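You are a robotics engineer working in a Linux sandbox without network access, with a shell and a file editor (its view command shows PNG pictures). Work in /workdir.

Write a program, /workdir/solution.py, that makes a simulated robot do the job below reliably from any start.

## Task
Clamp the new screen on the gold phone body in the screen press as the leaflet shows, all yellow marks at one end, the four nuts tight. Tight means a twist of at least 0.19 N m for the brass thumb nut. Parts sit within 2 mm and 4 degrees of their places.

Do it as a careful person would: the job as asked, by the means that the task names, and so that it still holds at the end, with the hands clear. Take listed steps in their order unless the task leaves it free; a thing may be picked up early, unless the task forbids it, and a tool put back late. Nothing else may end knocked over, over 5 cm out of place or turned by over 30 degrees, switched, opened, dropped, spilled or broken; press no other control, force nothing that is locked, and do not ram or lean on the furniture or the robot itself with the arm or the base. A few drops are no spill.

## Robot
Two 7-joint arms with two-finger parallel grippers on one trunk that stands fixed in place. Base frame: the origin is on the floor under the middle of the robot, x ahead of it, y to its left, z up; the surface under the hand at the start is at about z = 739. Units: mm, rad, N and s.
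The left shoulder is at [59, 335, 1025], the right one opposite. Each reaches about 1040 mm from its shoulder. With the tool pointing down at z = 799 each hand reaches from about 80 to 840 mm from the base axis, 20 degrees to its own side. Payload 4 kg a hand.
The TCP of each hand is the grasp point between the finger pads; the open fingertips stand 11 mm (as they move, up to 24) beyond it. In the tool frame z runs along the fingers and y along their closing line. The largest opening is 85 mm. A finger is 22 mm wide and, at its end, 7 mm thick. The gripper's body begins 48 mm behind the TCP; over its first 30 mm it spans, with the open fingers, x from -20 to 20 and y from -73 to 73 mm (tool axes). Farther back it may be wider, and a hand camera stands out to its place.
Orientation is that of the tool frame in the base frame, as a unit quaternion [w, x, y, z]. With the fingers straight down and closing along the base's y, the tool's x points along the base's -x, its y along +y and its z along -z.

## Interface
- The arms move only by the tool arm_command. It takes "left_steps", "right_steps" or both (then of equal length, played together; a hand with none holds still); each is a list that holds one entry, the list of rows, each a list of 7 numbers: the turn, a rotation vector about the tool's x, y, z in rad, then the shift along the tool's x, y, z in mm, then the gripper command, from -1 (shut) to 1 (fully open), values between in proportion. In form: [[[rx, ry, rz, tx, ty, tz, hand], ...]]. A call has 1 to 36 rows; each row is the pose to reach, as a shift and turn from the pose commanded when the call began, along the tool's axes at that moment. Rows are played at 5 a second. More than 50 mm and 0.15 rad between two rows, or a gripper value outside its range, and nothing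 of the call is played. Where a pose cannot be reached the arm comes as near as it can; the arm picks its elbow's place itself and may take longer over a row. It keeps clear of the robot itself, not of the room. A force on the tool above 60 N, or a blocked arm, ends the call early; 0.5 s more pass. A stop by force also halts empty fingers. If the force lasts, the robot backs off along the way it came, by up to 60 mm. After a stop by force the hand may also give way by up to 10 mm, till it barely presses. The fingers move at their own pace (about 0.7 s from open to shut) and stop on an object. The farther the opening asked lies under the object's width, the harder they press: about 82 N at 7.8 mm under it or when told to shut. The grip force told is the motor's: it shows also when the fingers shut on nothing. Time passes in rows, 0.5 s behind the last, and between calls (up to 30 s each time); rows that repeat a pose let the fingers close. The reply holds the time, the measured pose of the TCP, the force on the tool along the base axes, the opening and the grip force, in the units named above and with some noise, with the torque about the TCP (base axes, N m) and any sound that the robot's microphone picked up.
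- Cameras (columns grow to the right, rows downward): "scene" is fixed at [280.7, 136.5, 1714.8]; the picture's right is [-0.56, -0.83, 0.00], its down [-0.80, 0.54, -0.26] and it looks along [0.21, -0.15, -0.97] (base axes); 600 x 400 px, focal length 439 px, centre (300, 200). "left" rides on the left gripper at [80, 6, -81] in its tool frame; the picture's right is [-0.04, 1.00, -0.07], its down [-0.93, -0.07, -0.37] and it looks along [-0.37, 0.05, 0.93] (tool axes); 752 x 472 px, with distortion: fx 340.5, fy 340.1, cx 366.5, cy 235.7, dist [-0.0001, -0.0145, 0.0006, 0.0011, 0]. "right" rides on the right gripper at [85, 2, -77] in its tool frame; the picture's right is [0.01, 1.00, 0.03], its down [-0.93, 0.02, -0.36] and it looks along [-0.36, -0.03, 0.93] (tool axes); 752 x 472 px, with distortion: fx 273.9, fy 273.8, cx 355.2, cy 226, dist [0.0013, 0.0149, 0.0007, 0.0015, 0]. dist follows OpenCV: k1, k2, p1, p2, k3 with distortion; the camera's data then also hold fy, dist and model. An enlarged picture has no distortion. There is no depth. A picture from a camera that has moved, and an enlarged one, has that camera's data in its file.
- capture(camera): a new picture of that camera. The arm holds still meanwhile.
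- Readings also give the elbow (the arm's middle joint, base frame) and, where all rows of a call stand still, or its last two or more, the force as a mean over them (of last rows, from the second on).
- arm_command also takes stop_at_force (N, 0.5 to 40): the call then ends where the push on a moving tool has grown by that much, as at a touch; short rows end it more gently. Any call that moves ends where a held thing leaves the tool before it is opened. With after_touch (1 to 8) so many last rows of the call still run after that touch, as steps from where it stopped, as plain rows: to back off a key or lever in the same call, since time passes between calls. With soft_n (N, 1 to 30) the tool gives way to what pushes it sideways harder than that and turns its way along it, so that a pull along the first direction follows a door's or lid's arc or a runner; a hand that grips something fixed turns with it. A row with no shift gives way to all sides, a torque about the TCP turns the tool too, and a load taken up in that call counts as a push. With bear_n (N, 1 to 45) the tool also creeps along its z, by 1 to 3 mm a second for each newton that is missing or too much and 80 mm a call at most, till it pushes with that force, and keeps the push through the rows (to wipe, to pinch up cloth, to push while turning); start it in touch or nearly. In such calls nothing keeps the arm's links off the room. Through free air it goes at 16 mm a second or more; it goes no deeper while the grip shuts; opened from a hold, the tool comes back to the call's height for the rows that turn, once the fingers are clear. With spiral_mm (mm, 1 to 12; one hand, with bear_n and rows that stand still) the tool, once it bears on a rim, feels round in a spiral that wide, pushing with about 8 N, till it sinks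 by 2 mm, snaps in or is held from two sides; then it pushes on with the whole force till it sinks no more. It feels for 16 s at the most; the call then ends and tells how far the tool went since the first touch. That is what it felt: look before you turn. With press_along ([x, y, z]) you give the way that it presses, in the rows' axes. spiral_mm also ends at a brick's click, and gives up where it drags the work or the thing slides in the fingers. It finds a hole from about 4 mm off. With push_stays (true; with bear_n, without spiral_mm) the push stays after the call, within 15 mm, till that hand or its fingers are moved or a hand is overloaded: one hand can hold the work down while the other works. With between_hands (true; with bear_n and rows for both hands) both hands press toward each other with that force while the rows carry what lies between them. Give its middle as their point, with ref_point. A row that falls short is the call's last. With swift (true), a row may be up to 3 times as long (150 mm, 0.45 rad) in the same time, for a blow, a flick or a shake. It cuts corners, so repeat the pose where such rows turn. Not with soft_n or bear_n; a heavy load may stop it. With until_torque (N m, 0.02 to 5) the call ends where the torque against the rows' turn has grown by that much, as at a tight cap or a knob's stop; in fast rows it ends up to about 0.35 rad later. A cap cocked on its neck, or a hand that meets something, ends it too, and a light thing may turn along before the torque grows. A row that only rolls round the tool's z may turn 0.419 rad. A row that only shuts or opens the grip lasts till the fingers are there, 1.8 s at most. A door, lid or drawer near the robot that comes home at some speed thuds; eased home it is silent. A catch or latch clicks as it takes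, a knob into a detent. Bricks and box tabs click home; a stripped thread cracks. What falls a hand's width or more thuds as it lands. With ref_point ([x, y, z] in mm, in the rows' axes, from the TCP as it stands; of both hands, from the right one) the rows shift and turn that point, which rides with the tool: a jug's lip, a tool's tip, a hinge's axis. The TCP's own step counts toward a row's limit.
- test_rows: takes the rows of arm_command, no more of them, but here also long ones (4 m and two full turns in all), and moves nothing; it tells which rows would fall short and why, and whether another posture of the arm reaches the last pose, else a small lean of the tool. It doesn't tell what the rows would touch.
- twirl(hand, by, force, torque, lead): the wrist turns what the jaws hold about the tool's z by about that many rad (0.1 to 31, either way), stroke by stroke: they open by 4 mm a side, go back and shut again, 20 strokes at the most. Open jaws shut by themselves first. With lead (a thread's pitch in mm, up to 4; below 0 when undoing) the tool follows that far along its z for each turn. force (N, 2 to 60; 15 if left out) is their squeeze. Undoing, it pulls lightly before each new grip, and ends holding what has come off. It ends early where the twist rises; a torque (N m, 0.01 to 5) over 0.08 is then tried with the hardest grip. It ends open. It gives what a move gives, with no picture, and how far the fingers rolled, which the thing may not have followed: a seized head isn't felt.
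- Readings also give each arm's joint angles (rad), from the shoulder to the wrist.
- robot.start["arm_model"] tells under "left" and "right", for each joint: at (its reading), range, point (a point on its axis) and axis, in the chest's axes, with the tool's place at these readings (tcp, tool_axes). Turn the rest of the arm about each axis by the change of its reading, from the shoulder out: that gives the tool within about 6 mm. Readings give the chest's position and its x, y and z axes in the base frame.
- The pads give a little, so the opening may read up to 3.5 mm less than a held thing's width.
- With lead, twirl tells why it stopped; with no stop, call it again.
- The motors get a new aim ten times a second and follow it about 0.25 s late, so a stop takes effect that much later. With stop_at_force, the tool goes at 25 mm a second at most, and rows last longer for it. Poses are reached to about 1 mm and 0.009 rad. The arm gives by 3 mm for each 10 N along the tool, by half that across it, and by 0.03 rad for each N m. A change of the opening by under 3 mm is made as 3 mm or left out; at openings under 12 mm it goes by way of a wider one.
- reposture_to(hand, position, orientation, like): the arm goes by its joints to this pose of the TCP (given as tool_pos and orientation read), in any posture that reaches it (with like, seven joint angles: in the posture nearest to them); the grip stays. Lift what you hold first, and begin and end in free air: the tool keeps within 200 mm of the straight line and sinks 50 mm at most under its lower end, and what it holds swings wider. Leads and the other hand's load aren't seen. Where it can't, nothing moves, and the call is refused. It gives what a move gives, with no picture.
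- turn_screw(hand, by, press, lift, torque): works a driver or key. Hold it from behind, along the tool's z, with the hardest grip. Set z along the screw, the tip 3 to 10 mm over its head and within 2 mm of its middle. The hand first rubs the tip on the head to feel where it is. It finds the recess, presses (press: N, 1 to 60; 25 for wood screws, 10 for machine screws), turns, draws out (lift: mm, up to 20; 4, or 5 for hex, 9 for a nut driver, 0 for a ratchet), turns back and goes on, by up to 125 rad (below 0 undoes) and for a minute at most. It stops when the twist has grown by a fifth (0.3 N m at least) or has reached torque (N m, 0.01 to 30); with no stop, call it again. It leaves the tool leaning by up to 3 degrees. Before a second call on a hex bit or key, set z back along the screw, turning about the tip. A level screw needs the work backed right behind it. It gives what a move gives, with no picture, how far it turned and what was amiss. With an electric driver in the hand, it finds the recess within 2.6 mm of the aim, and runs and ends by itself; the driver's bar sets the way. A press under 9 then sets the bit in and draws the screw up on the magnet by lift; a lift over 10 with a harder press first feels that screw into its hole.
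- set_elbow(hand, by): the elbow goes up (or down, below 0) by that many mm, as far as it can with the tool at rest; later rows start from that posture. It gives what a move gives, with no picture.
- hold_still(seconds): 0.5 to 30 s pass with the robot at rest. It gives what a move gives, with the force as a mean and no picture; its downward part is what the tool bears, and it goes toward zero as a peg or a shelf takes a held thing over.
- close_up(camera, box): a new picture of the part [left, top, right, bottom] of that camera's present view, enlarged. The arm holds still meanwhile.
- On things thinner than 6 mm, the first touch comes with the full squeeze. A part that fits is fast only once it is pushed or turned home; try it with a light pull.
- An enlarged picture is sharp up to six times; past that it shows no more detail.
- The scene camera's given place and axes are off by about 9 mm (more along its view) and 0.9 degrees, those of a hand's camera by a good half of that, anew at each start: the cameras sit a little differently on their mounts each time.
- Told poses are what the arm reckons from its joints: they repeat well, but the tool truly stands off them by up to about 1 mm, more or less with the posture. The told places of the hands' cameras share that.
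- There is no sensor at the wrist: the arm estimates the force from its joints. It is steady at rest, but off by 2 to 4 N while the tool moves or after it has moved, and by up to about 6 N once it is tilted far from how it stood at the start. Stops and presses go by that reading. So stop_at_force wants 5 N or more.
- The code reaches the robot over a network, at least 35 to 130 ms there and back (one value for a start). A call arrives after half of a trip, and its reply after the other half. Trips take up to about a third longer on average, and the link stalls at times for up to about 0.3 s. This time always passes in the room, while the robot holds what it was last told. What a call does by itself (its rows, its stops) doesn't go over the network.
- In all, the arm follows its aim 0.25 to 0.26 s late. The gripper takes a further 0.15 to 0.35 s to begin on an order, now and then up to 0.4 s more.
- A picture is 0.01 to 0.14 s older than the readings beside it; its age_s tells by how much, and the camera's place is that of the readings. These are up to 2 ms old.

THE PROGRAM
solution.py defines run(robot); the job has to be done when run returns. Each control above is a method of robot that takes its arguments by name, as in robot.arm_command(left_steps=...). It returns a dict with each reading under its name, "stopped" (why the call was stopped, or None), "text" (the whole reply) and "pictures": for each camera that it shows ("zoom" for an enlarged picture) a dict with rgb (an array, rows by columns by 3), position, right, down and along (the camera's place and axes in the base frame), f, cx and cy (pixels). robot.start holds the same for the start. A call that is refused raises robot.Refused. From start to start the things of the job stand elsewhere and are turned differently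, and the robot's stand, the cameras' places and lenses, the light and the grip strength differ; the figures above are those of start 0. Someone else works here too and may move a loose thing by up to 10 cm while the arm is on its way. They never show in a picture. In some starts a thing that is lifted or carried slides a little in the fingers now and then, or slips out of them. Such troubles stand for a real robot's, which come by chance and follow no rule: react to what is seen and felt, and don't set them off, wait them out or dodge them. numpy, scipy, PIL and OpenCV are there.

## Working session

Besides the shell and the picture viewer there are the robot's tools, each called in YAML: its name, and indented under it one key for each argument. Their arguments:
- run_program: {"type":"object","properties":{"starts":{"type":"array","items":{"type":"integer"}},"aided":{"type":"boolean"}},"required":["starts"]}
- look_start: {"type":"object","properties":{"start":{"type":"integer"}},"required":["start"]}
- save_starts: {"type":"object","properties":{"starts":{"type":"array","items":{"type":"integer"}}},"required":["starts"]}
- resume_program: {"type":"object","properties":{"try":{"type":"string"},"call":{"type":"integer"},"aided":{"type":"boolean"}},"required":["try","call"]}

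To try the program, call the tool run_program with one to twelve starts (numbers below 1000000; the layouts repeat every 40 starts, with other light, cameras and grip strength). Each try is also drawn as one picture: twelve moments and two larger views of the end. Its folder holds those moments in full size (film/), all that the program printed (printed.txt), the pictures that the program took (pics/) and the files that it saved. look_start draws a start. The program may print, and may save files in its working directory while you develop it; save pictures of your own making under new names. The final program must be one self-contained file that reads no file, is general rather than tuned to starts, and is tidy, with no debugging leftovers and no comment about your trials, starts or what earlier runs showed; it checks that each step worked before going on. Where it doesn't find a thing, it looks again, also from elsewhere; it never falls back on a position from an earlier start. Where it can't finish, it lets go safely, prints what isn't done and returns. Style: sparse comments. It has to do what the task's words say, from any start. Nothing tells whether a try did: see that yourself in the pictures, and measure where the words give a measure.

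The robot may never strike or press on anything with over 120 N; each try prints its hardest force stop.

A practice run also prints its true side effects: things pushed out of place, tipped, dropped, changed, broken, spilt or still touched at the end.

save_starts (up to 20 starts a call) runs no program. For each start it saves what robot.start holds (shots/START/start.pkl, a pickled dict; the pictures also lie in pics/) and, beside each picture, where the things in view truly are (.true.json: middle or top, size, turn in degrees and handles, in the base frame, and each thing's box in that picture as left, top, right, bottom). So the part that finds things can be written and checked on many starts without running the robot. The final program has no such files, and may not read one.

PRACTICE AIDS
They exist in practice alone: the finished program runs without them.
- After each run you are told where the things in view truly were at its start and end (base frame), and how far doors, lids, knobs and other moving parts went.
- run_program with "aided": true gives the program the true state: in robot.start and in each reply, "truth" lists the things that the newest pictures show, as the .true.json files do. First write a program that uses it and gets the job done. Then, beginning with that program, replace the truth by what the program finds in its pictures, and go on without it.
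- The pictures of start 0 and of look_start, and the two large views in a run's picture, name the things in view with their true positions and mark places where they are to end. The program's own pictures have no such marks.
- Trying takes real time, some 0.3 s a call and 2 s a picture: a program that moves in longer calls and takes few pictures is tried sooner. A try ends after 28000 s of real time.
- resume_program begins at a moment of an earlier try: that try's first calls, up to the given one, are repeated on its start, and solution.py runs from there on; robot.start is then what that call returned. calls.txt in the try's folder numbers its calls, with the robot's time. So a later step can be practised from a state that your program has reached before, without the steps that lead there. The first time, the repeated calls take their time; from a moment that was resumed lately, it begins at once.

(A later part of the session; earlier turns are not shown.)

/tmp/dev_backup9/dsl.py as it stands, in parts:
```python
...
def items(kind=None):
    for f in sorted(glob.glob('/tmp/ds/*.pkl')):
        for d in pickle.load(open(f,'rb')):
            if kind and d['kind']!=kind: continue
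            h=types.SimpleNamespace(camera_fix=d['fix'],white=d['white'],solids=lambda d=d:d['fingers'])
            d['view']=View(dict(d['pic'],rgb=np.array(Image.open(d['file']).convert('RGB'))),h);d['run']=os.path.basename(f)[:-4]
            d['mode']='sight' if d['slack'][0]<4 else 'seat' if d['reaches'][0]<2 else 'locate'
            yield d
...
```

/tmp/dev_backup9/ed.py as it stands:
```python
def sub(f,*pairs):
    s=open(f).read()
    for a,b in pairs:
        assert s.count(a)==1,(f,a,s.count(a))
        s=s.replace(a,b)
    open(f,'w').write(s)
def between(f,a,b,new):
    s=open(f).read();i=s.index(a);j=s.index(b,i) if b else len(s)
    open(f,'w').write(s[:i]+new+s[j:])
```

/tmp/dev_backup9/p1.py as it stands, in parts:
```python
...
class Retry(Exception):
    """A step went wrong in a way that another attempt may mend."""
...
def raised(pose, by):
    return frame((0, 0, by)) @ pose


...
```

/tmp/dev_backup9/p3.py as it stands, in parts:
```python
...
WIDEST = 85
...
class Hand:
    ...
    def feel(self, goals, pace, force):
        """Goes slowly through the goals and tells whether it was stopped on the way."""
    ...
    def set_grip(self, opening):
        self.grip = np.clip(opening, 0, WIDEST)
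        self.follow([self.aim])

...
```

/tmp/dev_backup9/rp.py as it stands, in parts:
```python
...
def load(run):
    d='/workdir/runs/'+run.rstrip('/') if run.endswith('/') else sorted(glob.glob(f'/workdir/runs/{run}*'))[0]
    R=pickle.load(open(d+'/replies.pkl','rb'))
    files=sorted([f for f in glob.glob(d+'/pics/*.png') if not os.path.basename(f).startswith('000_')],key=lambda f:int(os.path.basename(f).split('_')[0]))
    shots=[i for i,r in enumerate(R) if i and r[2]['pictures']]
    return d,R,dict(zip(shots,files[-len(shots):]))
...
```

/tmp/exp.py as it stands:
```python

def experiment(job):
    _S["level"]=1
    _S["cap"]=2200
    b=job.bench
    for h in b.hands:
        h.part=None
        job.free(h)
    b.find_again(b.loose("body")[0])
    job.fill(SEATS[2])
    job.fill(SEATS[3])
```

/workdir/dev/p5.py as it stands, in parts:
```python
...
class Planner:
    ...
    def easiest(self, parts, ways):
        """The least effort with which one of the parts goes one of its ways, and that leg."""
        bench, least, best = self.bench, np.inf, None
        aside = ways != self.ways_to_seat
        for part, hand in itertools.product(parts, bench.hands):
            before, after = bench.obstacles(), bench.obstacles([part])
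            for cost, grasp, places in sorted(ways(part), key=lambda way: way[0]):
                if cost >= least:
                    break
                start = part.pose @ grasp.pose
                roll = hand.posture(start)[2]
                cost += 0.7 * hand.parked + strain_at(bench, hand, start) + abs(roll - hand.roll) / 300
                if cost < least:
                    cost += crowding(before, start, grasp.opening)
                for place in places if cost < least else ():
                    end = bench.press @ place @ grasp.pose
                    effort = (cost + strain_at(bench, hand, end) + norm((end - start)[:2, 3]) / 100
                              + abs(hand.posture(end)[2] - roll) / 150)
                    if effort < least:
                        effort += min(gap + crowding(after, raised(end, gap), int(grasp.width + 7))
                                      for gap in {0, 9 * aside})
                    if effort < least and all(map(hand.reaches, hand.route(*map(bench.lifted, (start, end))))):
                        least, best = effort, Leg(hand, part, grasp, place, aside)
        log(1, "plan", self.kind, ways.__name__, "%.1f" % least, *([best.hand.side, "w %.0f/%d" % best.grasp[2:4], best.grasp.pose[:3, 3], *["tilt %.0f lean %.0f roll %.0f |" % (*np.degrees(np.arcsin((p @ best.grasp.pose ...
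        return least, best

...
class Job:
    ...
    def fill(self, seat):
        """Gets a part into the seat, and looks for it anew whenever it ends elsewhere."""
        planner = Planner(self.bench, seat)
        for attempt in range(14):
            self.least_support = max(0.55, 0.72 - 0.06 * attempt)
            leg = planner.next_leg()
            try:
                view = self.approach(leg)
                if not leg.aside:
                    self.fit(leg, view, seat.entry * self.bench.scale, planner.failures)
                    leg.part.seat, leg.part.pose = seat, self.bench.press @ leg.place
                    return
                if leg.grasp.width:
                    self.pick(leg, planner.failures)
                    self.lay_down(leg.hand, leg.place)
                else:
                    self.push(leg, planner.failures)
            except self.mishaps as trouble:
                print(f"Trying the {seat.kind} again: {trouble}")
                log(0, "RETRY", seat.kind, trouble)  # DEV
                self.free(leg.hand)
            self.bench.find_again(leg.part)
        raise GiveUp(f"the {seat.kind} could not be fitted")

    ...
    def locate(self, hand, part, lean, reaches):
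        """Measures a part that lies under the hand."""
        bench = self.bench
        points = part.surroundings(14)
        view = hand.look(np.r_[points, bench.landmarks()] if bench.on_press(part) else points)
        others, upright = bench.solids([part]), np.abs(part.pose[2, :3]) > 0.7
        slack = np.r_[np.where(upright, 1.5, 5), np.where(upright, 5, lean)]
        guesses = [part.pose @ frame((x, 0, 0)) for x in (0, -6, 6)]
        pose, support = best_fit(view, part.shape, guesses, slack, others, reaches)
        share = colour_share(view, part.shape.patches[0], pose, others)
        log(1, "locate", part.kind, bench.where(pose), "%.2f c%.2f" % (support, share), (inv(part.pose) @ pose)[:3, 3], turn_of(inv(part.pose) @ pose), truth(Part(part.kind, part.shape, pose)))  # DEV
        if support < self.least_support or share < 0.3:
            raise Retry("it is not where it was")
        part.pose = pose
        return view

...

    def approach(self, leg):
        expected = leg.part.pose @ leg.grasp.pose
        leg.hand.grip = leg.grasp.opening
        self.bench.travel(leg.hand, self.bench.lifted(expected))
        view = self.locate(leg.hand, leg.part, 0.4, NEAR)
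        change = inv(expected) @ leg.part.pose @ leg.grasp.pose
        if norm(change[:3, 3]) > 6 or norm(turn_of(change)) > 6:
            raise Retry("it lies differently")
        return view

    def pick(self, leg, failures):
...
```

```bash
cd /workdir && cat dev/p2.py && grep -E "^[01]" runs/034_start12345/log.txt | cut -c1-220 | head -40; python dev/rp.py 034_start12345/ 2 107 115
```

```text
# ------------------------------------------------------------------ vision

def camera_pose(picture):
    pose = frame(picture["position"])
    u, _, vt = np.linalg.svd(np.c_[picture["right"], picture["down"], picture["along"]])
    pose[:3, :3] = u @ vt
    return pose


class View:
    """An undistorted picture from a hand's camera."""

    def __init__(self, picture, hand):
        rgb = np.ascontiguousarray(picture["rgb"], np.uint8)
        self.focal = picture["f"]
        self.centre = np.array([picture["cx"], picture["cy"]]) - 0.5
        if "dist" in picture:
            ideal = np.array([[self.focal, 0, self.centre[0]], [0, self.focal, self.centre[1]], [0, 0, 1]])
            lens = ideal.copy()
            lens[1, 1] = picture["fy"]
            rgb = cv2.undistort(rgb, lens, np.array(picture["dist"], float), None, ideal)
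        self.rgb = cv2.GaussianBlur(rgb.astype(np.float32), (0, 0), 0.7)
        self.grain = max(0.4, np.median(norm(self.rgb[::4, 2::4] - self.rgb[::4, :-2:4])) / 2)
        self.told = camera_pose(picture)
        self.hand = hand
        self.fingers = hand.solids()

    @property
    def pose(self):
        return self.told @ self.hand.camera_fix

    def pixels(self, points):
        """Pixels of points given in the camera's frame."""
        return points[..., :2] / np.maximum(points[..., 2:], 1) * self.focal + self.centre

    def shows(self, pixels, margin=4):
        size = np.array(self.rgb.shape[1::-1])
        return np.minimum(pixels, size - 1 - pixels).min(-1) > margin

    def colours(self, pixels):
        return cv2.remap(self.rgb, pixels.astype(np.float32), None, cv2.INTER_LINEAR,
                         borderMode=cv2.BORDER_REPLICATE)


def match_edges(view, shape, pose, reach, others):
    """Rows of a model point, the plane of sight of the edge found near it, weight and pixel size."""
    camera = view.pose
    to_camera = inv(camera) @ pose
    edges = shape.seen_from(inv(to_camera)[:3, 3])
    hidden = blocked(np.r_[view.fingers, others], apply(pose, edges[:, :3]), camera[:3, 3], -0.4)
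    edges = edges[~hidden & view.shows(view.pixels(apply(to_camera, edges[:, :3])), 8)]
    if len(edges) < 8:
        return np.zeros((0, 9))
    points, cues = apply(to_camera, edges[:, :3]), edges[:, 6:]
    across = unit(np.cross(edges[:, 3:6] @ to_camera[:3, :3].T, points)[:, :2])
    along = np.c_[-across[:, 1], across[:, 0]]
    pixels, pixel_size = view.pixels(points), points[:, 2] / view.focal
    span = np.maximum((reach + shape.give) / pixel_size, 2)
    count = int(np.clip(span.max() / 0.7, 6, 40))
    steps = np.arange(-count - 2, count + 3) / count
    track = pixels[:, None] + across[:, None] * np.outer(span, steps)[..., None]
    spread = np.maximum(1, span / 8)[:, None, None] * along[:, None]
    profile = np.mean([view.colours(track + k * spread) for k in range(-2, 3)], axis=0)
    coarse = reach > 1.6
    if coarse:
        profile = gaussian_filter1d(profile, count / 14, axis=1)
    slope = (profile[:, 2:] - profile[:, :-2]) * (count / span / 2)[:, None, None]
    contrast = norm(slope)
    relative = slope / (profile[:, 1:-1] + 10)
    agreement = (relative * cues[:, None]).sum(-1)
    cued = cues.any(1)[:, None]
    if coarse:
        strength = np.where(cued, np.maximum(agreement, 0), norm(relative))
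    else:
        strength = contrast
    before, middle, after = strength[:, :-2], strength[:, 1:-1], strength[:, 2:]
    peaks = (middle > before) & (middle >= after) & (agreement >= -0.3 * norm(relative))[:, 1:-1]
    merit = peaks * np.where(cued & coarse, middle, np.sqrt(middle)) * np.exp(-steps[2:-2] ** 2)
    trust = np.ones_like(merit)
    if shape.plain:
        # The rim of a plain top is the first edge on the way out.
        inner = view.colours((pixels + across * (span + 2.5 / pixel_size)[:, None])[:, None])
        foreign = ramp(norm(np.log((profile + 10) / (inner + 10))), 0.2, 0.5)
        passed = np.cumsum(foreign[:, ::-1], 1)[:, ::-1] * (span * pixel_size / count)[:, None]
        trust = np.exp(-(passed[:, 2:-2] / (np.maximum(1, 2 * pixel_size[:, None]) + reach / 8)) ** 2)
    best = np.arange(len(edges)), (merit * trust).argmax(1)
    curve = np.minimum(before[best] - 2 * middle[best] + after[best], -1e-9)
    offset = steps[2:-2][best[1]] + np.clip((before[best] - after[best]) / curve, -1, 1) / (2 * count)
    seen = contrast[:, 1:-1][best]
    weight = (merit[best] > 0) * ramp(trust[best], 0, 0.4) * seen ** 2 / (seen ** 2 + (1.5 * view.grain) ** 2)
    if coarse and cued.any():
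        weight *= np.where(cued[:, 0], 1, 0.1)
    found = (pixels + across * (offset * span)[:, None] - view.centre) / view.focal
    normals = unit(np.c_[across, -(across * found).sum(1)]) @ camera[:3, :3].T
    return np.c_[edges[:, :3], normals, -normals @ camera[:3, 3], weight, pixel_size]


Fit = namedtuple("Fit", "pose support")
WIDE, NEAR, FINE = (9, 6, 4, 2.5, 1.5, 1), (4, 2.5, 1.5, 1, 0.8), (1.5, 1, 0.8)


def strongest(fits):
    return max(fits, key=lambda fit: fit.support)


def fit_pose(views, shape, guess, slack, reaches=NEAR, others=NOTHING):
    """Moves a shape onto its edges; slack is the doubt about the guess along and about its axes."""
    pose, support = guess, 0
    prior = np.diag(1 / np.array(slack, float) ** 2)
    for reach in reaches:
        rows = np.concatenate([match_edges(view, shape, pose, reach, others) for view in views])
        if len(rows) < 20:
            return Fit(guess, 0)
        points, planes, weight, pixel_size = rows[:, :3], rows[:, 3:7], rows[:, 7], rows[:, 8]
        noise = np.maximum((reach + shape.give) / 4, pixel_size / 2)
        for _ in range(4):
            local = planes @ pose
            miss = (local[:, :3] * points).sum(1) + local[:, 3]
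            slopes = np.c_[local[:, :3], np.radians(np.cross(points, local[:, :3]))]
            weighted = slopes.T * (weight / (noise ** 2 + miss ** 2) / 2)
            drift = inv(guess) @ pose
            step = np.linalg.solve(weighted @ slopes + prior,
                                   -weighted @ miss - prior @ np.r_[drift[:3, 3], turn_of(drift)])
            pose = pose @ frame(step[:3], step[3:])
        support = np.mean((np.abs(miss) < 1.75 * noise) & (weight > 0.5))
    return Fit(pose, support)


def best_fit(view, shape, guesses, slack, others, reaches=NEAR):
    """The fit from the first guess, unless a wider search gives a clearly better one."""
    first = fit_pose([view], shape, guesses[0], slack, reaches, others)
    if first.support > 0.92:
        return first
    rival = strongest(fit_pose([view], shape, guess, slack, NEAR, others) for guess in guesses)
    return rival if rival.support > first.support + 0.08 else first


def ramp(values, zero, one):
    return np.clip((values - zero) / (one - zero), 0, 1)


def tones(rgb):
    """Red over green, green over blue, and brightness, all as logarithms."""
    return np.log(rgb + 6) @ np.array([[1, 0, 1 / 3], [-1, 1, 1 / 3], [0, -1, 1 / 3]])


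def white_point(rgb):
    warm, sunny, light = tones(rgb[::6, ::6].reshape(-1, 3)).T
    return np.array([np.median(warm), np.median(sunny), np.percentile(light, 70)])


def colour_maps(rgb, white):
    warm, sunny, light = np.moveaxis(tones(rgb) - white, 2, 0)
    grey = ramp(np.hypot(warm, sunny), 0.35, 0.15)
    local = light - cv2.blur(light, (25, 25))
    yellow = ramp(sunny, 0.25, 0.5) * ramp(warm, 0.52, 0.38) * ramp(warm, -0.2, 0)
    return dict(grey=grey, black=grey * ramp(light, 0, -0.4),
                light=ramp(local, -0.1, 0.15), dark=ramp(local, 0.3, 0.05),
                yellow=cv2.dilate(yellow, np.ones((3, 3))), red=ramp(warm, 0.2, 0.4),
                orange=ramp(warm, 0.28, 0.42) * ramp(sunny, 0.3, 0.55),
                green=ramp(warm, -0.15, -0.35) * ramp(sunny, 0.1, 0.25),
                blue=ramp(warm, -0.1, -0.3) * ramp(sunny, -0.05, -0.2))


def colour_share(view, patch, pose, others):
    """How much of a patch of colour is seen where the pose puts it."""
    colour, points = patch[0], apply(pose, patch[1])
    pixels = view.pixels(apply(inv(view.pose), points))
    seen = view.shows(pixels) & ~blocked(np.r_[view.fingers, others], points, view.pose[:3, 3])
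    rgb = view.colours(pixels[None])
    return colour_maps(rgb, view.hand.white)[colour][0, seen].sum() / max(seen.sum(), 1)


class TopView:
    """A picture laid flat on a level plane, as maps of colours and of edge directions."""
    CELL, DIRECTIONS, BORDER = 1.5, 12, 80

    def __init__(self, view, plane, half_size, ignored=NOTHING):
        eye = view.pose[:3, 3]
        self.plane, self.eye = plane, apply(inv(plane), eye)
        self.xs, self.ys = (np.arange(-half, half, self.CELL) for half in half_size)
        x, y = np.meshgrid(self.xs, self.ys)
        points = apply(plane, np.dstack([x, y, 0 * x]))
        pixels = view.pixels(apply(inv(view.pose), points))
        sparse = points[2::5, 2::5]
        hidden = blocked(np.r_[view.fingers, ignored], 2 * sparse.reshape(-1, 3) - eye, eye, 2)
        hidden = cv2.resize(hidden.reshape(sparse.shape[:2]).astype(np.float32), x.shape[::-1]) > 0
        seen = view.shows(pixels) & ~hidden
        rgb = view.colours(pixels)
        maps = {**colour_maps(rgb, view.hand.white), **self.edge_maps(np.log(rgb + 6))}
        self.maps = {key: np.pad(np.where(seen, values, 0.3).astype(np.float32), self.BORDER)
                     for key, values in maps.items()}

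    def edge_maps(self, logs):
        dx, dy = (cv2.Sobel(logs, cv2.CV_32F, *order) / 8 for order in ((1, 0), (0, 1)))
        cos, sin = (dx * dx - dy * dy).sum(2), (2 * dx * dy).sum(2)
        power = np.hypot(cos, sin) + 1e-12
        strength = power / (power + max(0.03 ** 2, 9 * np.median(power)))
        maps = dict(plain=ramp(cv2.dilate(np.sqrt(power), np.ones((5, 5))), 0.2, 0.08))
        for index in range(self.DIRECTIONS):
            angle = 2 * np.pi * index / self.DIRECTIONS
            aligned = strength * ramp(-(cos * np.cos(angle) + sin * np.sin(angle)) / power, 0.7, 0.95)
            maps[index] = cv2.GaussianBlur(cv2.dilate(aligned, np.ones((3, 3))), (0, 0), 0.8)
        return maps

    def mean_at(self, keys, offsets):
        total = np.zeros((len(self.ys), len(self.xs)), np.float32)
        cells = np.clip(np.round(offsets / self.CELL).astype(int) + self.BORDER, 0, 2 * self.BORDER)
        for key, (x, y) in zip(keys, cells.tolist()):
            total += self.maps[key][y:y + len(self.ys), x:x + len(self.xs)]
        return total / len(offsets)

    def scores(self, shape, edges, pose):
        """How well the shape matches at each shift from a pose in the plane's frame."""
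        def flat(points):
            sight = apply(pose, points) - self.eye
            return self.eye[:2] - sight[:, :2] * self.eye[2] / sight[:, 2:]

        spots = flat(edges[:, :3])
        dx, dy = (flat(edges[:, :3] + edges[:, 3:6]) - spots).T
        keys = np.round(np.arctan2(dy, dx) / np.pi * self.DIRECTIONS).astype(int) % self.DIRECTIONS
        scores = self.mean_at(keys.tolist(), spots)
        for colour, points in shape.patches:
            scores *= self.mean_at(itertools.repeat(colour), flat(points))
        return scores

    def find_level(self, shape, yaws, count):
        """The best places for a shape whose top lies in the plane, as Fits."""
        edges = shape.edges[np.abs(shape.edges[:, 2]) < 2.4][::2]
        best, best_yaw = np.zeros((2, len(self.ys), len(self.xs)), np.float32)
        for yaw in yaws:
            scores = self.scores(shape, edges, level(0, 0, 0, yaw))
            best_yaw[scores > best] = yaw
            best = np.maximum(best, scores)
        for _ in range(count):
            _, score, _, (x, y) = cv2.minMaxLoc(best)
            if score > 0.15:
                yield Fit(self.plane @ level(self.xs[x], self.ys[y], 0, best_yaw[y, x]), score)
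            cv2.circle(best, (x, y), 12, 0, -1)

    def find_tumbled(self, shape, attitude):
        """The best place for a shape in that attitude with its middle in the plane, as a Fit."""
        pose, edges = attitude @ frame((0, 0, shape.height / 2)), shape.edges[::2]
        edges = edges[~blocked(shape.solids, edges[:, :3], apply(inv(pose), self.eye), -0.25)]
        _, score, _, (x, y) = cv2.minMaxLoc(self.scores(shape, edges, pose))
        return Fit(self.plane @ level(self.xs[x], self.ys[y], 0) @ pose, score)
1|   8  138.3 inspect body (-195.2 -22.4 78.9 y-178.6 s0.2) 3 0.88 (-108.9 -9.7 11.0 y89.2 s36.0) T[ 0.4 -1.6  0.2] yaw 4.0/4 tilt 36
1|   8  138.3 plan body ways_to_seat inf
1|   8  138.3 plan body ways_aside inf
1|   8  138.3 plan body ways_to_tip inf
1|   8  138.3 plan body ways_to_push 7.1 left w 0/0 [ 67.68 -52.54   9.42] tilt -0 lean 0 roll 268 | tilt -0 lean -0 roll 267 | (-136.4 -57.3 11.0 y89.2 s36.0)
1|  10  165.0 locate body (-108.8 -10.3 11.3 y89.0 s36.0) 0.93 c1.00 [-0.54 -0.31  0.2 ] [-0.01 -0.3  -0.22] T[-0.1 -1.8  0.6] yaw 4.0/4 tilt 36
1|  12  172.8 pushed [-56.91 -14.84   0.4 ] [-0.1 -1.5  0.8]
1|  19  183.4 inspect body (-99.0 -68.3 11.4 y89.0 s36.0) 3 0.96 (-109.8 -10.0 11.2 y89.2 s36.0) T[ 0.1 -0.7  0.5] yaw 4.0/4 tilt 36
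1|  19  183.4 plan body ways_to_seat inf
1|  19  183.4 plan body ways_aside 23.5 left w 61/72 [ 0.   -2.61  9.09] tilt -0 lean 28 roll 164 | tilt 0 lean -8 roll 141 | (-78.7 -146.5 -13.0 y0.6 s0.0)
1|  21  198.5 locate body (-109.3 -10.1 11.0 y89.2 s36.0) 0.98 c1.00 [-0.1  -0.24 -0.47] [-0.06  0.47  0.17] T[-0.  -1.2  0.2] yaw 4.0/4 tilt 36
0|  22  203.5 RETRY body the fingers met something
1|  30  217.9 inspect body (-109.3 -10.1 11.0 y89.2 s36.0) 3 0.93 (-109.3 -10.1 11.0 y89.1 s35.7) T[ 0.  -1.2  0.2] yaw 4.0/4 tilt 36
1|  30  217.9 plan body ways_to_seat inf
1|  30  217.9 plan body ways_aside inf
1|  30  217.9 plan body ways_to_tip inf
1|  30  217.9 plan body ways_to_push 7.7 left w 0/0 [  2.68 -56.29   8.76] tilt -0 lean 0 roll 121 | tilt -0 lean 0 roll 116 | (-164.3 -10.1 11.0 y89.1 s35.7)
1|  32  225.5 locate body (-109.2 -10.4 10.8 y89.2 s35.9) 0.79 c1.00 [-0.34 -0.05 -0.26] [-0.29  0.14  0.21] T[-0.3 -1.4  0.1] yaw 4.0/4 tilt 36
1|  34  232.8 pushed [-3.96 55.28 -0.57] [-2.5 -3.7 -1.3]
1|  41  243.5 inspect body (-164.6 -9.5 10.9 y89.2 s35.9) 3 0.97 (-112.8 -8.3 3.7 y90.7 s18.1) T[-0.5 -0.5  0.4] yaw 5.0/6 tilt 18
1|  41  243.5 plan body ways_to_seat inf
1|  41  243.5 plan body ways_aside inf
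1|  41  243.5 plan body ways_to_tip inf
1|  41  243.5 plan body ways_to_push 5.3 left w 0/0 [79.37 -6.34 17.59] tilt -0 lean -0 roll 204 | tilt -0 lean -0 roll 208 | (-112.8 -118.3 3.8 y90.7 s18.1)
1|  43  260.5 locate body (-111.7 -8.2 3.4 y90.7 s18.1) 0.94 c0.00 [ 0.08 -0.92 -0.54] [-0.09  0.02  0.01] T[-0.3 -1.6  0.1] yaw 5.0/6 tilt 18
0|  43  260.5 RETRY body it is not where it was
1|  49  270.9 inspect body (-112.8 -8.3 3.7 y90.7 s18.1) 3 0.91 (-112.6 -8.2 4.1 y90.7 s18.6) T[-0.4 -0.7  0.8] yaw 5.0/6 tilt 18
1|  49  270.9 plan body ways_to_seat inf
1|  49  270.9 plan body ways_aside inf
1|  49  270.9 plan body ways_to_tip inf
1|  49  270.9 plan body ways_to_push 5.1 left w 0/0 [79.24 -6.96 18.77] tilt -0 lean 0 roll 204 | tilt -0 lean 0 roll 208 | (-112.6 -118.2 4.2 y90.7 s18.6)
1|  51  277.3 locate body (-111.8 -8.0 4.0 y90.7 s18.6) 0.94 c0.00 [ 0.23 -0.71 -0.32] [0.08 0.06 0.03] T[-0.1 -1.5  0.7] yaw 5.0/6 tilt 18
0|  51  277.3 RETRY body it is not where it was
1|  57  287.6 inspect body (-112.6 -8.2 4.1 y90.7 s18.6) 3 0.90 (-112.6 -8.3 4.0 y90.7 s18.7) T[-0.5 -0.8  0.7] yaw 5.0/6 tilt 18
1|  57  287.6 plan body ways_to_seat inf
1|  57  287.6 plan body ways_aside inf
1|  57  287.6 plan body ways_to_tip inf
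1|  57  287.6 plan body ways_to_push 5.1 left w 0/0 [79.25 -6.97 18.76] tilt -0 lean 0 roll 204 | tilt -0 lean 0 roll 208 | (-112.6 -118.3 4.1 y90.7 s18.7)
1|  59  294.0 locate body (-111.4 -8.0 4.0 y90.8 s18.5) 0.93 c0.00 [ 0.27 -1.06 -0.36] [0.13 0.1  0.09] T[-0.2 -1.9  0.7] yaw 5.0/6 tilt 18
0|  59  294.0 RETRY body it is not where it was
```

View /tmp/m.png

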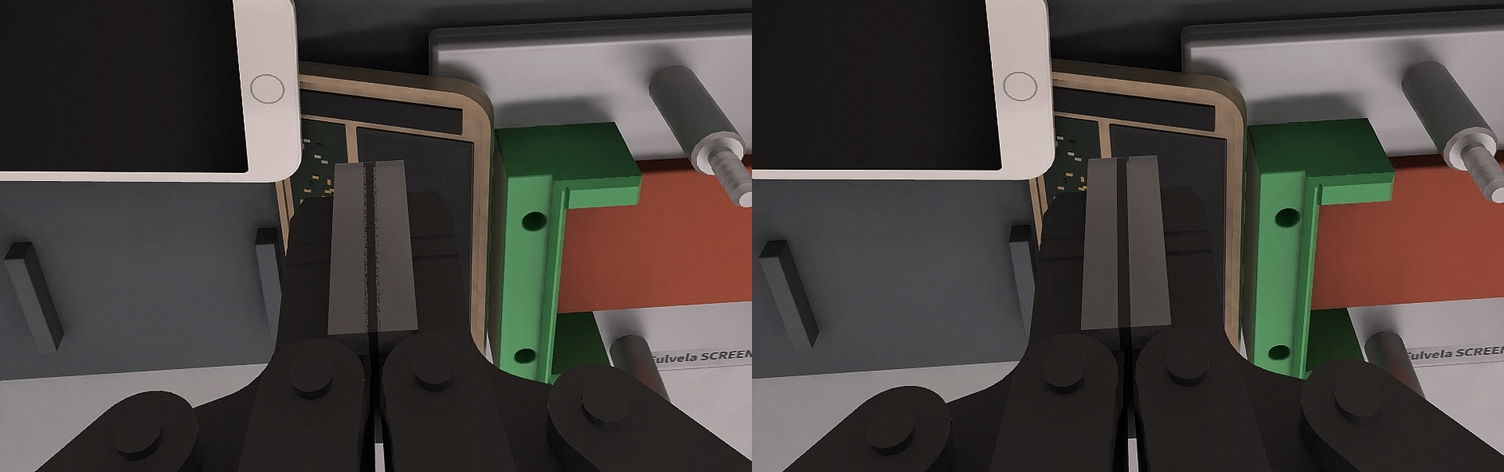

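```bash
cd /workdir && grep -E "^[012]\| +(9|10|11|12|13|31|32|33|34|35) " runs/034_start12345/log.txt | cut -c1-330; python - <<'E'
import sys;sys.path.insert(0,'dev')
from rp import *
d,R,F=load('034_start12345/')
np.set_printoptions(precision=1,suppress=True,linewidth=200)
for c in (9,10,11,12,13,33,34):
    n,k,r=R[c];print(c,n,r.get('left_tool_pos'),r.get('left_orientation'),r.get('left_opening'),r['stopped'],{a:(np.array(b[0])[[0,-1]].round(2).tolist(),len(b[0])) if 'steps' in a else b for a,b in k.items()})
E
python dev/rp.py 034_start12345/ 2 10 32
```

```text
2|   9  165.0   move left 10 err [-32.3  -64.93   0.72] [-0.1  -0.06 32.44] F [-1.5 -2.9 -0.5] open 0.0 T 0.12 roll 237/241 
1|  10  165.0 locate body (-108.8 -10.3 11.3 y89.0 s36.0) 0.93 c1.00 [-0.54 -0.31  0.2 ] [-0.01 -0.3  -0.22] T[-0.1 -1.8  0.6] yaw 4.0/4 tilt 36
2|  11  168.5   move left 14 err [-15.91 -50.54  -0.5 ] [-0.03 -0.17 22.77] F [-0.8 -3.  -0.3] open 0.0 T 0.12 roll 244/249 
2|  12  172.8   move left 19 err [ -2.79 -23.03   0.55] [-0.17 -0.07 15.94] F [-0.1 -1.5  0.8] open 0.0 T 0.07 roll 241/248 
1|  12  172.8 pushed [-56.91 -14.84   0.4 ] [-0.1 -1.5  0.8]
2|  13  174.4   move left 5 err [ -1.09 -15.63   0.04] [-0.02  0.   11.16] F [-1.3 -2.1  0.2] open 0.0 T -0.07 roll 241/248 
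2|  31  225.5   move left 5 err [ 0.13 -0.22  0.52] [-0.32 -0.18 -0.12] F [-0.1 -3.8  0.7] open 0.0 T -0.01 roll 126/121 
1|  32  225.5 locate body (-109.2 -10.4 10.8 y89.2 s35.9) 0.79 c1.00 [-0.34 -0.05 -0.26] [-0.29  0.14  0.21] T[-0.3 -1.4  0.1] yaw 4.0/4 tilt 36
2|  33  228.4   move left 11 err [-0.36  0.48 -0.57] [ 0.15 -0.05  0.06] F [-2.5 -2.5  2.6] open 0.0 T 0.10 roll 126/120 
2|  34  232.8   move left 19 err [ 0.68  0.13 -0.4 ] [ 0.1  -0.03 -0.04] F [-2.5 -3.7 -1.3] open 0.0 T 0.09 roll 123/116 
1|  34  232.8 pushed [-3.96 55.28 -0.57] [-2.5 -3.7 -1.3]
2|  35  234.3   move left 5 err [ 0.15  0.14 -0.14] [ 0.07 -0.02  0.05] F [-0.6 -2.6 -0.4] open 0.0 T 0.01 roll 122/116 
9 arm_command [653.3, 9.8, 857.6] [0.001, 0.96, 0.281, 0.0] 0.0 None {'left_steps': ([[-0.01, 0.01, -0.05, 1.63, 8.44, 2.6, -1.0], [-0.07, 0.17, -0.77, 24.05, 124.87, 38.46, -1.0]], 10)}
10 close_up None None None None {'camera': 'left', 'box': [0, 16, 556, 365]}
11 arm_command [668.9, 24.0, 816.9] [0.002, 0.933, 0.361, 0.002] 0.0 None {'left_steps': ([[-0.0, 0.0, -0.02, 2.99, -0.52, 2.1, -1.0], [-0.01, 0.0, -0.17, 20.94, -3.67, 39.69, -1.0]], 14), 'stop_at_force': 8}
12 arm_command [627.9, 59.7, 817.8] [0.003, 0.933, 0.361, 0.003] 0.0 None {'left_steps': ([[0.0, -0.0, 0.0, -0.32, -2.86, -0.02, -1.0], [0.0, -0.0, 0.0, -6.12, -54.25, -0.32, -1.0]], 19), 'stop_at_force': 12}
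13 arm_command [628.7, 60.2, 857.2] [0.002, 0.933, 0.361, 0.003] 0.0 None {'left_steps': ([[-0.0, 0.0, 0.0, 0.0, 0.0, -10.0, -1.0], [0.0, -0.0, 0.0, 0.09, 0.19, -39.75, -1.0]], 5)}
33 arm_command [619.9, 67.3, 817.8] [0.002, 0.738, -0.675, 0.001] 0.0 None {'left_steps': ([[-0.0, 0.0, -0.0, -0.02, 0.03, 3.42, -1.0], [-0.0, 0.01, -0.0, -0.05, 0.08, 38.67, -1.0]], 11), 'stop_at_force': 8}
34 arm_command [616.3, 122.1, 817.8] [0.002, 0.738, -0.674, 0.001] 0.0 None {'left_steps': ([[-0.0, -0.0, 0.0, -2.9, -0.02, -0.01, -1.0], [-0.0, -0.0, 0.0, -55.19, -0.41, -0.26, -1.0]], 19), 'stop_at_force': 12}
```

View /tmp/m.png

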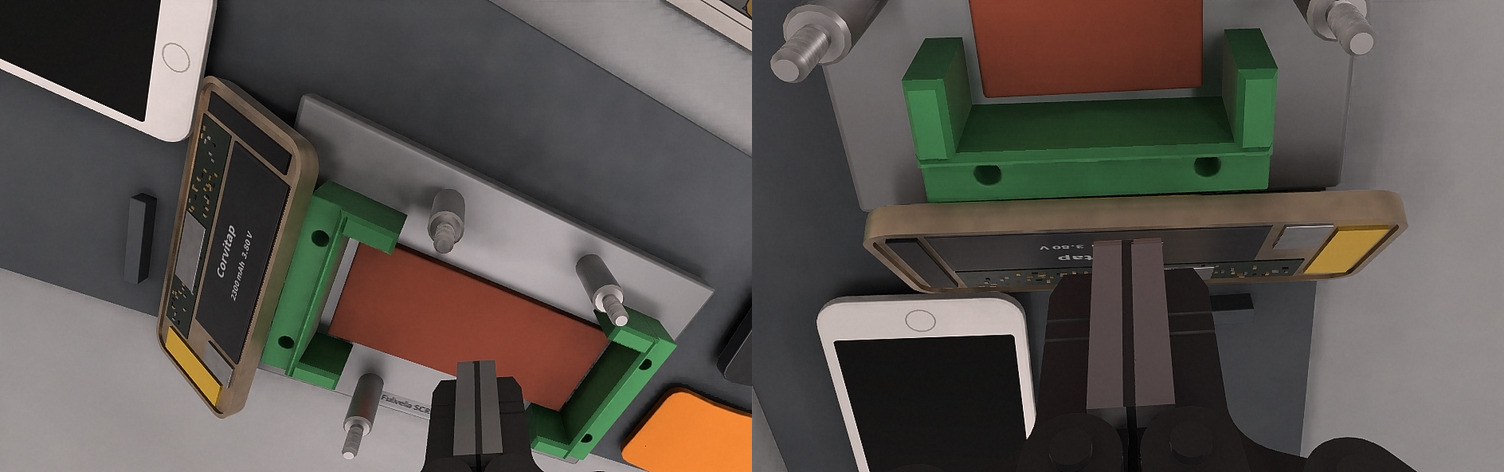

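```bash
cd /workdir && python - <<'E'
import sys;sys.path.insert(0,'dev')
from ed import *
sub('dev/p2.py',
('''def colour_share(view, patch, pose, others):''','''def colour_share(view, patch, pose, others, if_hidden=0):'''),
('''[colour][0, seen].sum() / max(seen.sum(), 1)''','''[colour][0, seen].mean() if seen.any() else if_hidden'''))
sub('dev/p5.py',
('''        share = colour_share(view, part.shape.patches[0], pose, others)
''','''        share = colour_share(view, part.shape.patches[0], pose, others, if_hidden=support > 0.88)
'''),
('''                view = self.approach(leg)
''','''                view = self.approach(leg, planner.failures)
'''),
('''    def approach(self, leg):
        expected = leg.part.pose @ leg.grasp.pose
        leg.hand.grip = leg.grasp.opening
''','''    def approach(self, leg, failures):
        expected = leg.part.pose @ leg.grasp.pose
        failures[leg.grasp.pinch] += 0.4
        leg.hand.grip = leg.grasp.opening or WIDEST
'''),
('''            raise Retry("it lies differently")
''','''            raise Retry("it lies differently")
        failures[leg.grasp.pinch] -= 0.4
'''),
('''        start = part.pose @ grasp.pose
        if hand.feel([raised(start, 25), start], 4, 8):''','''        start = part.pose @ grasp.pose
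        hand.set_grip(0)
        if hand.feel([raised(start, 25), start], 4, 8):'''))
sub('/tmp/exp.py',('h.part=None','h.part=None;h.aim=h.pose'))
E
python dev/mkresume.py 033_start12345/ 72 /tmp/exp.py
```

```text
1794 lines
```

resume_program:
  try: "033_start12345"
  call: 73
  aided: true

```text
start 12345: the program ran to its end; ended at 250 s after 70 calls; force stops 0; side effects: none; picture: runs/035_start12345/film.png
truly, at the start (base frame, mm): green mould end middle [729.0, 64.0, 767.0], turned 5.0 degrees; blue clamp bar middle [622.0, 286.0, 766.0], turned -85.0 degrees; green mould end middle [744.0, -42.0, 767.0], turned 7.0 degrees; blue clamp bar middle [674.0, -283.0, 766.0], turned -85.0 degrees; gold phone body middle [595.0, 192.0, 766.0], turned 96.0 degrees; new white screen middle [678.0, 193.0, 763.0], turned -80.0 degrees; orange foam pad middle [628.0, -186.0, 763.0], turned -85.0 degrees; black pressure plate middle [716.0, -183.0, 766.0], turned 105.0 degrees; brass thumb nut middle [592.0, 340.0, 762.0], turned 145.0 degrees; brass thumb nut middle [648.0, 354.0, 762.0], turned 26.0 degrees; brass thumb nut middle [640.0, -346.0, 762.0], turned 22.0 degrees; brass thumb nut middle [719.0, -348.0, 762.0], turned 162.0 degrees; screen press middle [634.0, 0.0, 784.0], turned -85.0 degrees; grey job board middle [662.0, 3.0, 755.0], turned -85.0 degrees; leaflet middle [872.0, 72.0, 881.0], turned -82.0 degrees
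truly, at the end (base frame, mm): green mould end middle [628.0, 64.0, 780.0], turned 94.0 degrees; blue clamp bar middle [622.0, 286.0, 766.0], turned -85.0 degrees; green mould end middle [640.0, -64.0, 780.0], turned -84.0 degrees; blue clamp bar middle [674.0, -283.0, 766.0], turned -85.0 degrees; gold phone body middle [634.0, 0.0, 778.0], turned -85.0 degrees; new white screen middle [633.0, 0.0, 784.0], turned -85.0 degrees; orange foam pad middle [628.0, -186.0, 763.0], turned -85.0 degrees; black pressure plate middle [716.0, -183.0, 766.0], turned 105.0 degrees; brass thumb nut middle [592.0, 340.0, 762.0], turned 145.0 degrees; brass thumb nut middle [648.0, 354.0, 762.0], turned 26.0 degrees; brass thumb nut middle [640.0, -346.0, 762.0], turned 22.0 degrees; brass thumb nut middle [719.0, -348.0, 762.0], turned 162.0 degrees; screen press middle [634.0, 0.0, 784.0], turned -85.0 degrees; grey job board middle [662.0, 3.0, 755.0], turned -85.0 degrees; leaflet middle [872.0, 72.0, 881.0], turned -82.0 degrees; blue contact plate middle [672.0, -461.0, 764.0], turned -104.0 degrees
   8  142.1 inspect body (-195.2 -22.4 78.9 y-178.6 s0.2) 3 0.70
  42  208.5 inspect body (-21.9 4.5 17.6 y10.7 s0.3) 3 0.92 (-20.4 2.4 25.9 y13.7 s10.5) T[-0.2 -0.7 -0.4] yaw -72.0/-71 tilt 11
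  42  208.5 plan body ways_to_seat 7.5 left w 61/72 [16.51  0.   13.51] tilt 4 lean 1 roll 136 | tilt 14 lean -0 roll 113 | (-0.0 -0.0 13.5 y-0.0 s0.0)
  44  211.0 locate body (-20.0 2.3 26.0 y13.7 s10.7) 0.99 c1.00 [ 0.38 -0.17  0.18] [-0.24  0.18 -0.  ] T[-0.2 -1.1 -0.3] yaw -72.0/-71 tilt 11
  44  211.0 placed body off [-19.87   3.3   12.59] [-2.2  10.5  12.89]
  46  215.2 gripped body 61.1 61.2 [ 0.  -2.7  1.1] [ 0.3  -0.54 -0.05]
  50  219.6 sight body 0.98 c1.00 [-0.63 -0.13  0.05] [-0.46  0.24 -0.12] T[-1.1 -0.9 -0.5] yaw -85.0/-84 tilt 0
  52  222.1 sight body 0.98 c1.00 [ 0.1   0.05 -0.13] [-0.21 -0.2  -0.04] T[-0.3 -1.1 -0.1] yaw -85.0/-84 tilt 0
  53  226.0 down body [ 0.05 -0.34  0.82] [ 1.1 -2.   1.8]
  56  228.7 locate body (0.9 -0.2 14.5 y-0.3 s0.4) 0.99 c1.00 [ 0.93 -0.21  0.95] [-0.31  0.16 -0.27] T[-0.8 -0.7  0.1] yaw -85.0/-85 tilt 0
  56  228.7 placed body off [ 0.68 -0.31  0.94] [-0.29  0.12 -0.28]
  56  228.7 plan screen ways_to_seat 2.5 left w 61/72 [ 0.   -0.   14.57] tilt 0 lean -0 roll 114 | tilt 0 lean -0 roll 126 | (-0.0 -0.0 16.4 y0.0 s0.0)
  58  231.2 locate screen (-188.3 62.9 -3.2 y5.0 s0.1) 0.98 c1.00 [-0.17 -0.99 -0.58] [-0.09  0.08 -0.  ] T[-0.6 -0.4 -0.3] yaw -80.0/-79 tilt 0
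  60  236.8 gripped screen 61.1 61.2 [-0.1 -2.8  2.3] [-0.52  0.21 -0.08]
  64  241.8 sight screen 0.96 c1.00 [ 0.29 -0.02  0.15] [-1.    0.49  0.53] T[-0.6 -0.7 -0.4] yaw -84.0/-83 tilt 1
  66  244.3 sight screen 0.97 c1.00 [-0.02  0.06 -0.07] [-0.2  -0.09 -0.  ] T[-0.1 -0.3 -0.2] yaw -85.0/-84 tilt 0
  67  247.0 down screen [ 0.58 -0.15  3.31] [-0.8 -2.   3.5]
  70  249.7 locate screen (-0.6 -1.5 16.9 y-0.0 s0.1) 0.97 c1.00 [-0.65 -1.54  0.58] [-0.07  0.12 -0.01] T[-0.8 -0.2 -1. ] yaw -85.0/-84 tilt 0
  70  249.7 placed screen off [-0.5  -1.18  0.62] [-0.03  0.1  -0.1 ]
  70  249.7 end: real 124 cpu 24 retries 0
```

```bash
cd /workdir && grep -E "^(0|1|-1)\|" runs/035_start12345/log.txt | cut -c1-220 | head -40
```

```text
1|   8  142.1 inspect body (-195.2 -22.4 78.9 y-178.6 s0.2) 3 0.70
1|  42  208.5 inspect body (-21.9 4.5 17.6 y10.7 s0.3) 3 0.92 (-20.4 2.4 25.9 y13.7 s10.5) T[-0.2 -0.7 -0.4] yaw -72.0/-71 tilt 11
1|  42  208.5 plan body ways_to_seat 7.5 left w 61/72 [16.51  0.   13.51] tilt 4 lean 1 roll 136 | tilt 14 lean -0 roll 113 | (-0.0 -0.0 13.5 y-0.0 s0.0)
1|  44  211.0 locate body (-20.0 2.3 26.0 y13.7 s10.7) 0.99 c1.00 [ 0.38 -0.17  0.18] [-0.24  0.18 -0.  ] T[-0.2 -1.1 -0.3] yaw -72.0/-71 tilt 11
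0|  44  211.0 placed body off [-19.87   3.3   12.59] [-2.2  10.5  12.89]
1|  46  215.2 gripped body 61.1 61.2 [ 0.  -2.7  1.1] [ 0.3  -0.54 -0.05]
1|  50  219.6 sight body 0.98 c1.00 [-0.63 -0.13  0.05] [-0.46  0.24 -0.12] T[-1.1 -0.9 -0.5] yaw -85.0/-84 tilt 0
1|  52  222.1 sight body 0.98 c1.00 [ 0.1   0.05 -0.13] [-0.21 -0.2  -0.04] T[-0.3 -1.1 -0.1] yaw -85.0/-84 tilt 0
1|  53  226.0 down body [ 0.05 -0.34  0.82] [ 1.1 -2.   1.8]
1|  56  228.7 locate body (0.9 -0.2 14.5 y-0.3 s0.4) 0.99 c1.00 [ 0.93 -0.21  0.95] [-0.31  0.16 -0.27] T[-0.8 -0.7  0.1] yaw -85.0/-85 tilt 0
0|  56  228.7 placed body off [ 0.68 -0.31  0.94] [-0.29  0.12 -0.28]
1|  56  228.7 plan screen ways_to_seat 2.5 left w 61/72 [ 0.   -0.   14.57] tilt 0 lean -0 roll 114 | tilt 0 lean -0 roll 126 | (-0.0 -0.0 16.4 y0.0 s0.0)
1|  58  231.2 locate screen (-188.3 62.9 -3.2 y5.0 s0.1) 0.98 c1.00 [-0.17 -0.99 -0.58] [-0.09  0.08 -0.  ] T[-0.6 -0.4 -0.3] yaw -80.0/-79 tilt 0
1|  60  236.8 gripped screen 61.1 61.2 [-0.1 -2.8  2.3] [-0.52  0.21 -0.08]
1|  64  241.8 sight screen 0.96 c1.00 [ 0.29 -0.02  0.15] [-1.    0.49  0.53] T[-0.6 -0.7 -0.4] yaw -84.0/-83 tilt 1
1|  66  244.3 sight screen 0.97 c1.00 [-0.02  0.06 -0.07] [-0.2  -0.09 -0.  ] T[-0.1 -0.3 -0.2] yaw -85.0/-84 tilt 0
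1|  67  247.0 down screen [ 0.58 -0.15  3.31] [-0.8 -2.   3.5]
1|  70  249.7 locate screen (-0.6 -1.5 16.9 y-0.0 s0.1) 0.97 c1.00 [-0.65 -1.54  0.58] [-0.07  0.12 -0.01] T[-0.8 -0.2 -1. ] yaw -85.0/-84 tilt 0
0|  70  249.7 placed screen off [-0.5  -1.18  0.62] [-0.03  0.1  -0.1 ]
-1|  70  249.7 end: real 124 cpu 24 retries 0
```

```bash
cd /workdir && python dev/mkresume.py 033_start12345/ 79 /tmp/exp.py
```

```text
1794 lines
Trying the body again: it slipped out of the fingers
```

resume_program:
  try: "033_start12345"
  call: 79
  aided: true

```text
start 12345: the program ran to its end; ended at 248 s after 52 calls; force stops 0; side effects: none; picture: runs/036_start12345/film.png
truly, at the start (base frame, mm): green mould end middle [729.0, 64.0, 767.0], turned 5.0 degrees; blue clamp bar middle [622.0, 286.0, 766.0], turned -85.0 degrees; green mould end middle [744.0, -42.0, 767.0], turned 7.0 degrees; blue clamp bar middle [674.0, -283.0, 766.0], turned -85.0 degrees; gold phone body middle [595.0, 192.0, 766.0], turned 96.0 degrees; new white screen middle [678.0, 193.0, 763.0], turned -80.0 degrees; orange foam pad middle [628.0, -186.0, 763.0], turned -85.0 degrees; black pressure plate middle [716.0, -183.0, 766.0], turned 105.0 degrees; brass thumb nut middle [592.0, 340.0, 762.0], turned 145.0 degrees; brass thumb nut middle [648.0, 354.0, 762.0], turned 26.0 degrees; brass thumb nut middle [640.0, -346.0, 762.0], turned 22.0 degrees; brass thumb nut middle [719.0, -348.0, 762.0], turned 162.0 degrees; screen press middle [634.0, 0.0, 784.0], turned -85.0 degrees; grey job board middle [662.0, 3.0, 755.0], turned -85.0 degrees; leaflet middle [872.0, 72.0, 881.0], turned -82.0 degrees
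truly, at the end (base frame, mm): green mould end middle [628.0, 64.0, 780.0], turned 95.0 degrees; blue clamp bar middle [622.0, 286.0, 766.0], turned -85.0 degrees; green mould end middle [640.0, -64.0, 780.0], turned -85.0 degrees; blue clamp bar middle [674.0, -283.0, 766.0], turned -85.0 degrees; gold phone body middle [635.0, 0.0, 778.0], turned -85.0 degrees; new white screen middle [635.0, 0.0, 784.0], turned -85.0 degrees; orange foam pad middle [628.0, -186.0, 763.0], turned -85.0 degrees; black pressure plate middle [716.0, -183.0, 766.0], turned 105.0 degrees; brass thumb nut middle [592.0, 340.0, 762.0], turned 145.0 degrees; brass thumb nut middle [648.0, 354.0, 762.0], turned 26.0 degrees; brass thumb nut middle [640.0, -346.0, 762.0], turned 22.0 degrees; brass thumb nut middle [719.0, -348.0, 762.0], turned 162.0 degrees; screen press middle [634.0, 0.0, 784.0], turned -85.0 degrees; grey job board middle [662.0, 3.0, 755.0], turned -85.0 degrees; leaflet middle [872.0, 72.0, 881.0], turned -82.0 degrees; blue contact plate middle [672.0, -461.0, 764.0], turned -104.0 degrees
body (-109.2 -9.9 11.1 y89.1 s36.0) 3 0.70
  16  193.9 found body (-13.5 -4.7 35.8 y21.2 s0.5) 0.71 T[-0.4 -0.8  0.4] yaw -64.0/-64 tilt 13
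  16  193.9 plan body ways_to_seat 0.8 left w 61/72 [-0.    0.   11.41] tilt 0 lean 0 roll 326 | tilt -0 lean 0 roll 305 | (-0.0 -0.0 13.5 y-0.0 s0.0)
  18  197.0 locate body (-13.9 -4.7 37.1 y21.1 s0.9) 0.55 c1.00 [-0.4   0.15  1.26] [ 0.31  0.27 -0.1 ] T[-0.4 -0.4  1.7] yaw -64.0/-64 tilt 13
Trying the body again: it is not where it was
  18  197.0 RETRY body it is not where it was
  24  204.9 inspect body (-13.5 -4.7 35.8 y21.2 s0.5) 3 0.99 (-13.7 -5.2 35.9 y21.2 s12.6) T[-0.2 -0.2  0.6] yaw -64.0/-64 tilt 13
  24  204.9 plan body ways_to_seat 1.4 left w 61/72 [ 0.   -0.   11.41] tilt -2 lean -12 roll 158 | tilt 0 lean -0 roll 125 | (-0.0 -0.0 13.5 y-0.0 s0.0)
  26  209.0 locate body (-13.6 -5.1 35.6 y21.2 s12.8) 0.97 c1.00 [ 0.1  -0.01 -0.38] [ 0.17  0.31 -0.03] T[-0.1 -0.2  0.2] yaw -64.0/-64 tilt 13
  26  209.0 placed body off [-13.15  -4.28  22.08] [11.92  4.89 20.43]
  28  213.2 gripped body 61.1 61.2 [-2.2 -2.8  2.9] [-0.02  0.53  0.63]
  32  217.7 sight body 0.98 c1.00 [ 0.57  0.01 -0.86] [ 0.17  0.07 -0.05] T[-0.1 -0.2 -0.7] yaw -85.0/-84 tilt 0
  34  219.9 sight body 0.98 c1.00 [ 0.44 -0.04 -0.07] [-0.11 -0.15  0.06] T[-0.8 -0.5 -0.2] yaw -85.0/-84 tilt 0
  35  223.8 down body [ 0.61 -0.37  0.63] [-1.1 -3.2 -0.2]
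  38  226.7 locate body (0.1 0.8 14.4 y-0.0 s0.3) 1.00 c1.00 [0.05 0.8  1.  ] [-0.17  0.18 -0.01] T[-0.4 -0.5 -0. ] yaw -85.0/-84 tilt 0
  38  226.7 placed body off [0.16 0.67 0.95] [-0.15  0.21 -0.05]
  38  226.7 plan screen ways_to_seat 2.5 left w 61/72 [ 0.   -0.   14.57] tilt 0 lean -0 roll 114 | tilt 0 lean -0 roll 126 | (0.0 0.0 16.4 y0.0 s0.0)
  40  229.0 locate screen (-187.7 62.6 -3.0 y4.9 s0.2) 0.98 c1.00 [-0.12 -1.   -0.38] [-0.08  0.13 -0.04] T[-0.6 -0.4 -0.1] yaw -80.0/-79 tilt 0
  42  234.6 gripped screen 61.1 61.2 [-0.2 -2.2  2.6] [-0.72  0.06  0.53]
  46  239.2 sight screen 0.97 c1.00 [ 0.4  -0.13 -0.76] [-0.6   0.06  0.21] T[-0.5 -0.8 -0.5] yaw -85.0/-84 tilt 1
  48  241.7 sight screen 0.98 c1.00 [ 0.37  0.08 -0.38] [-0.23 -0.14  0.11] T[-0.4 -0.4 -0.9] yaw -85.0/-84 tilt 1
  49  244.5 down screen [0.43 0.   0.83] [-0.1 -2.8  4. ]
  52  247.6 locate screen (-0.5 0.4 17.0 y0.3 s0.2) 0.94 c1.00 [-0.51  0.41  0.7 ] [-0.13  0.12  0.28] T[-1.1  0.  -1. ] yaw -85.0/-84 tilt 0
  52  247.6 placed screen off [-0.61  0.29  0.6 ] [-0.1   0.13  0.21]
  52  247.6 end: real 146 cpu 60 retries 1
```

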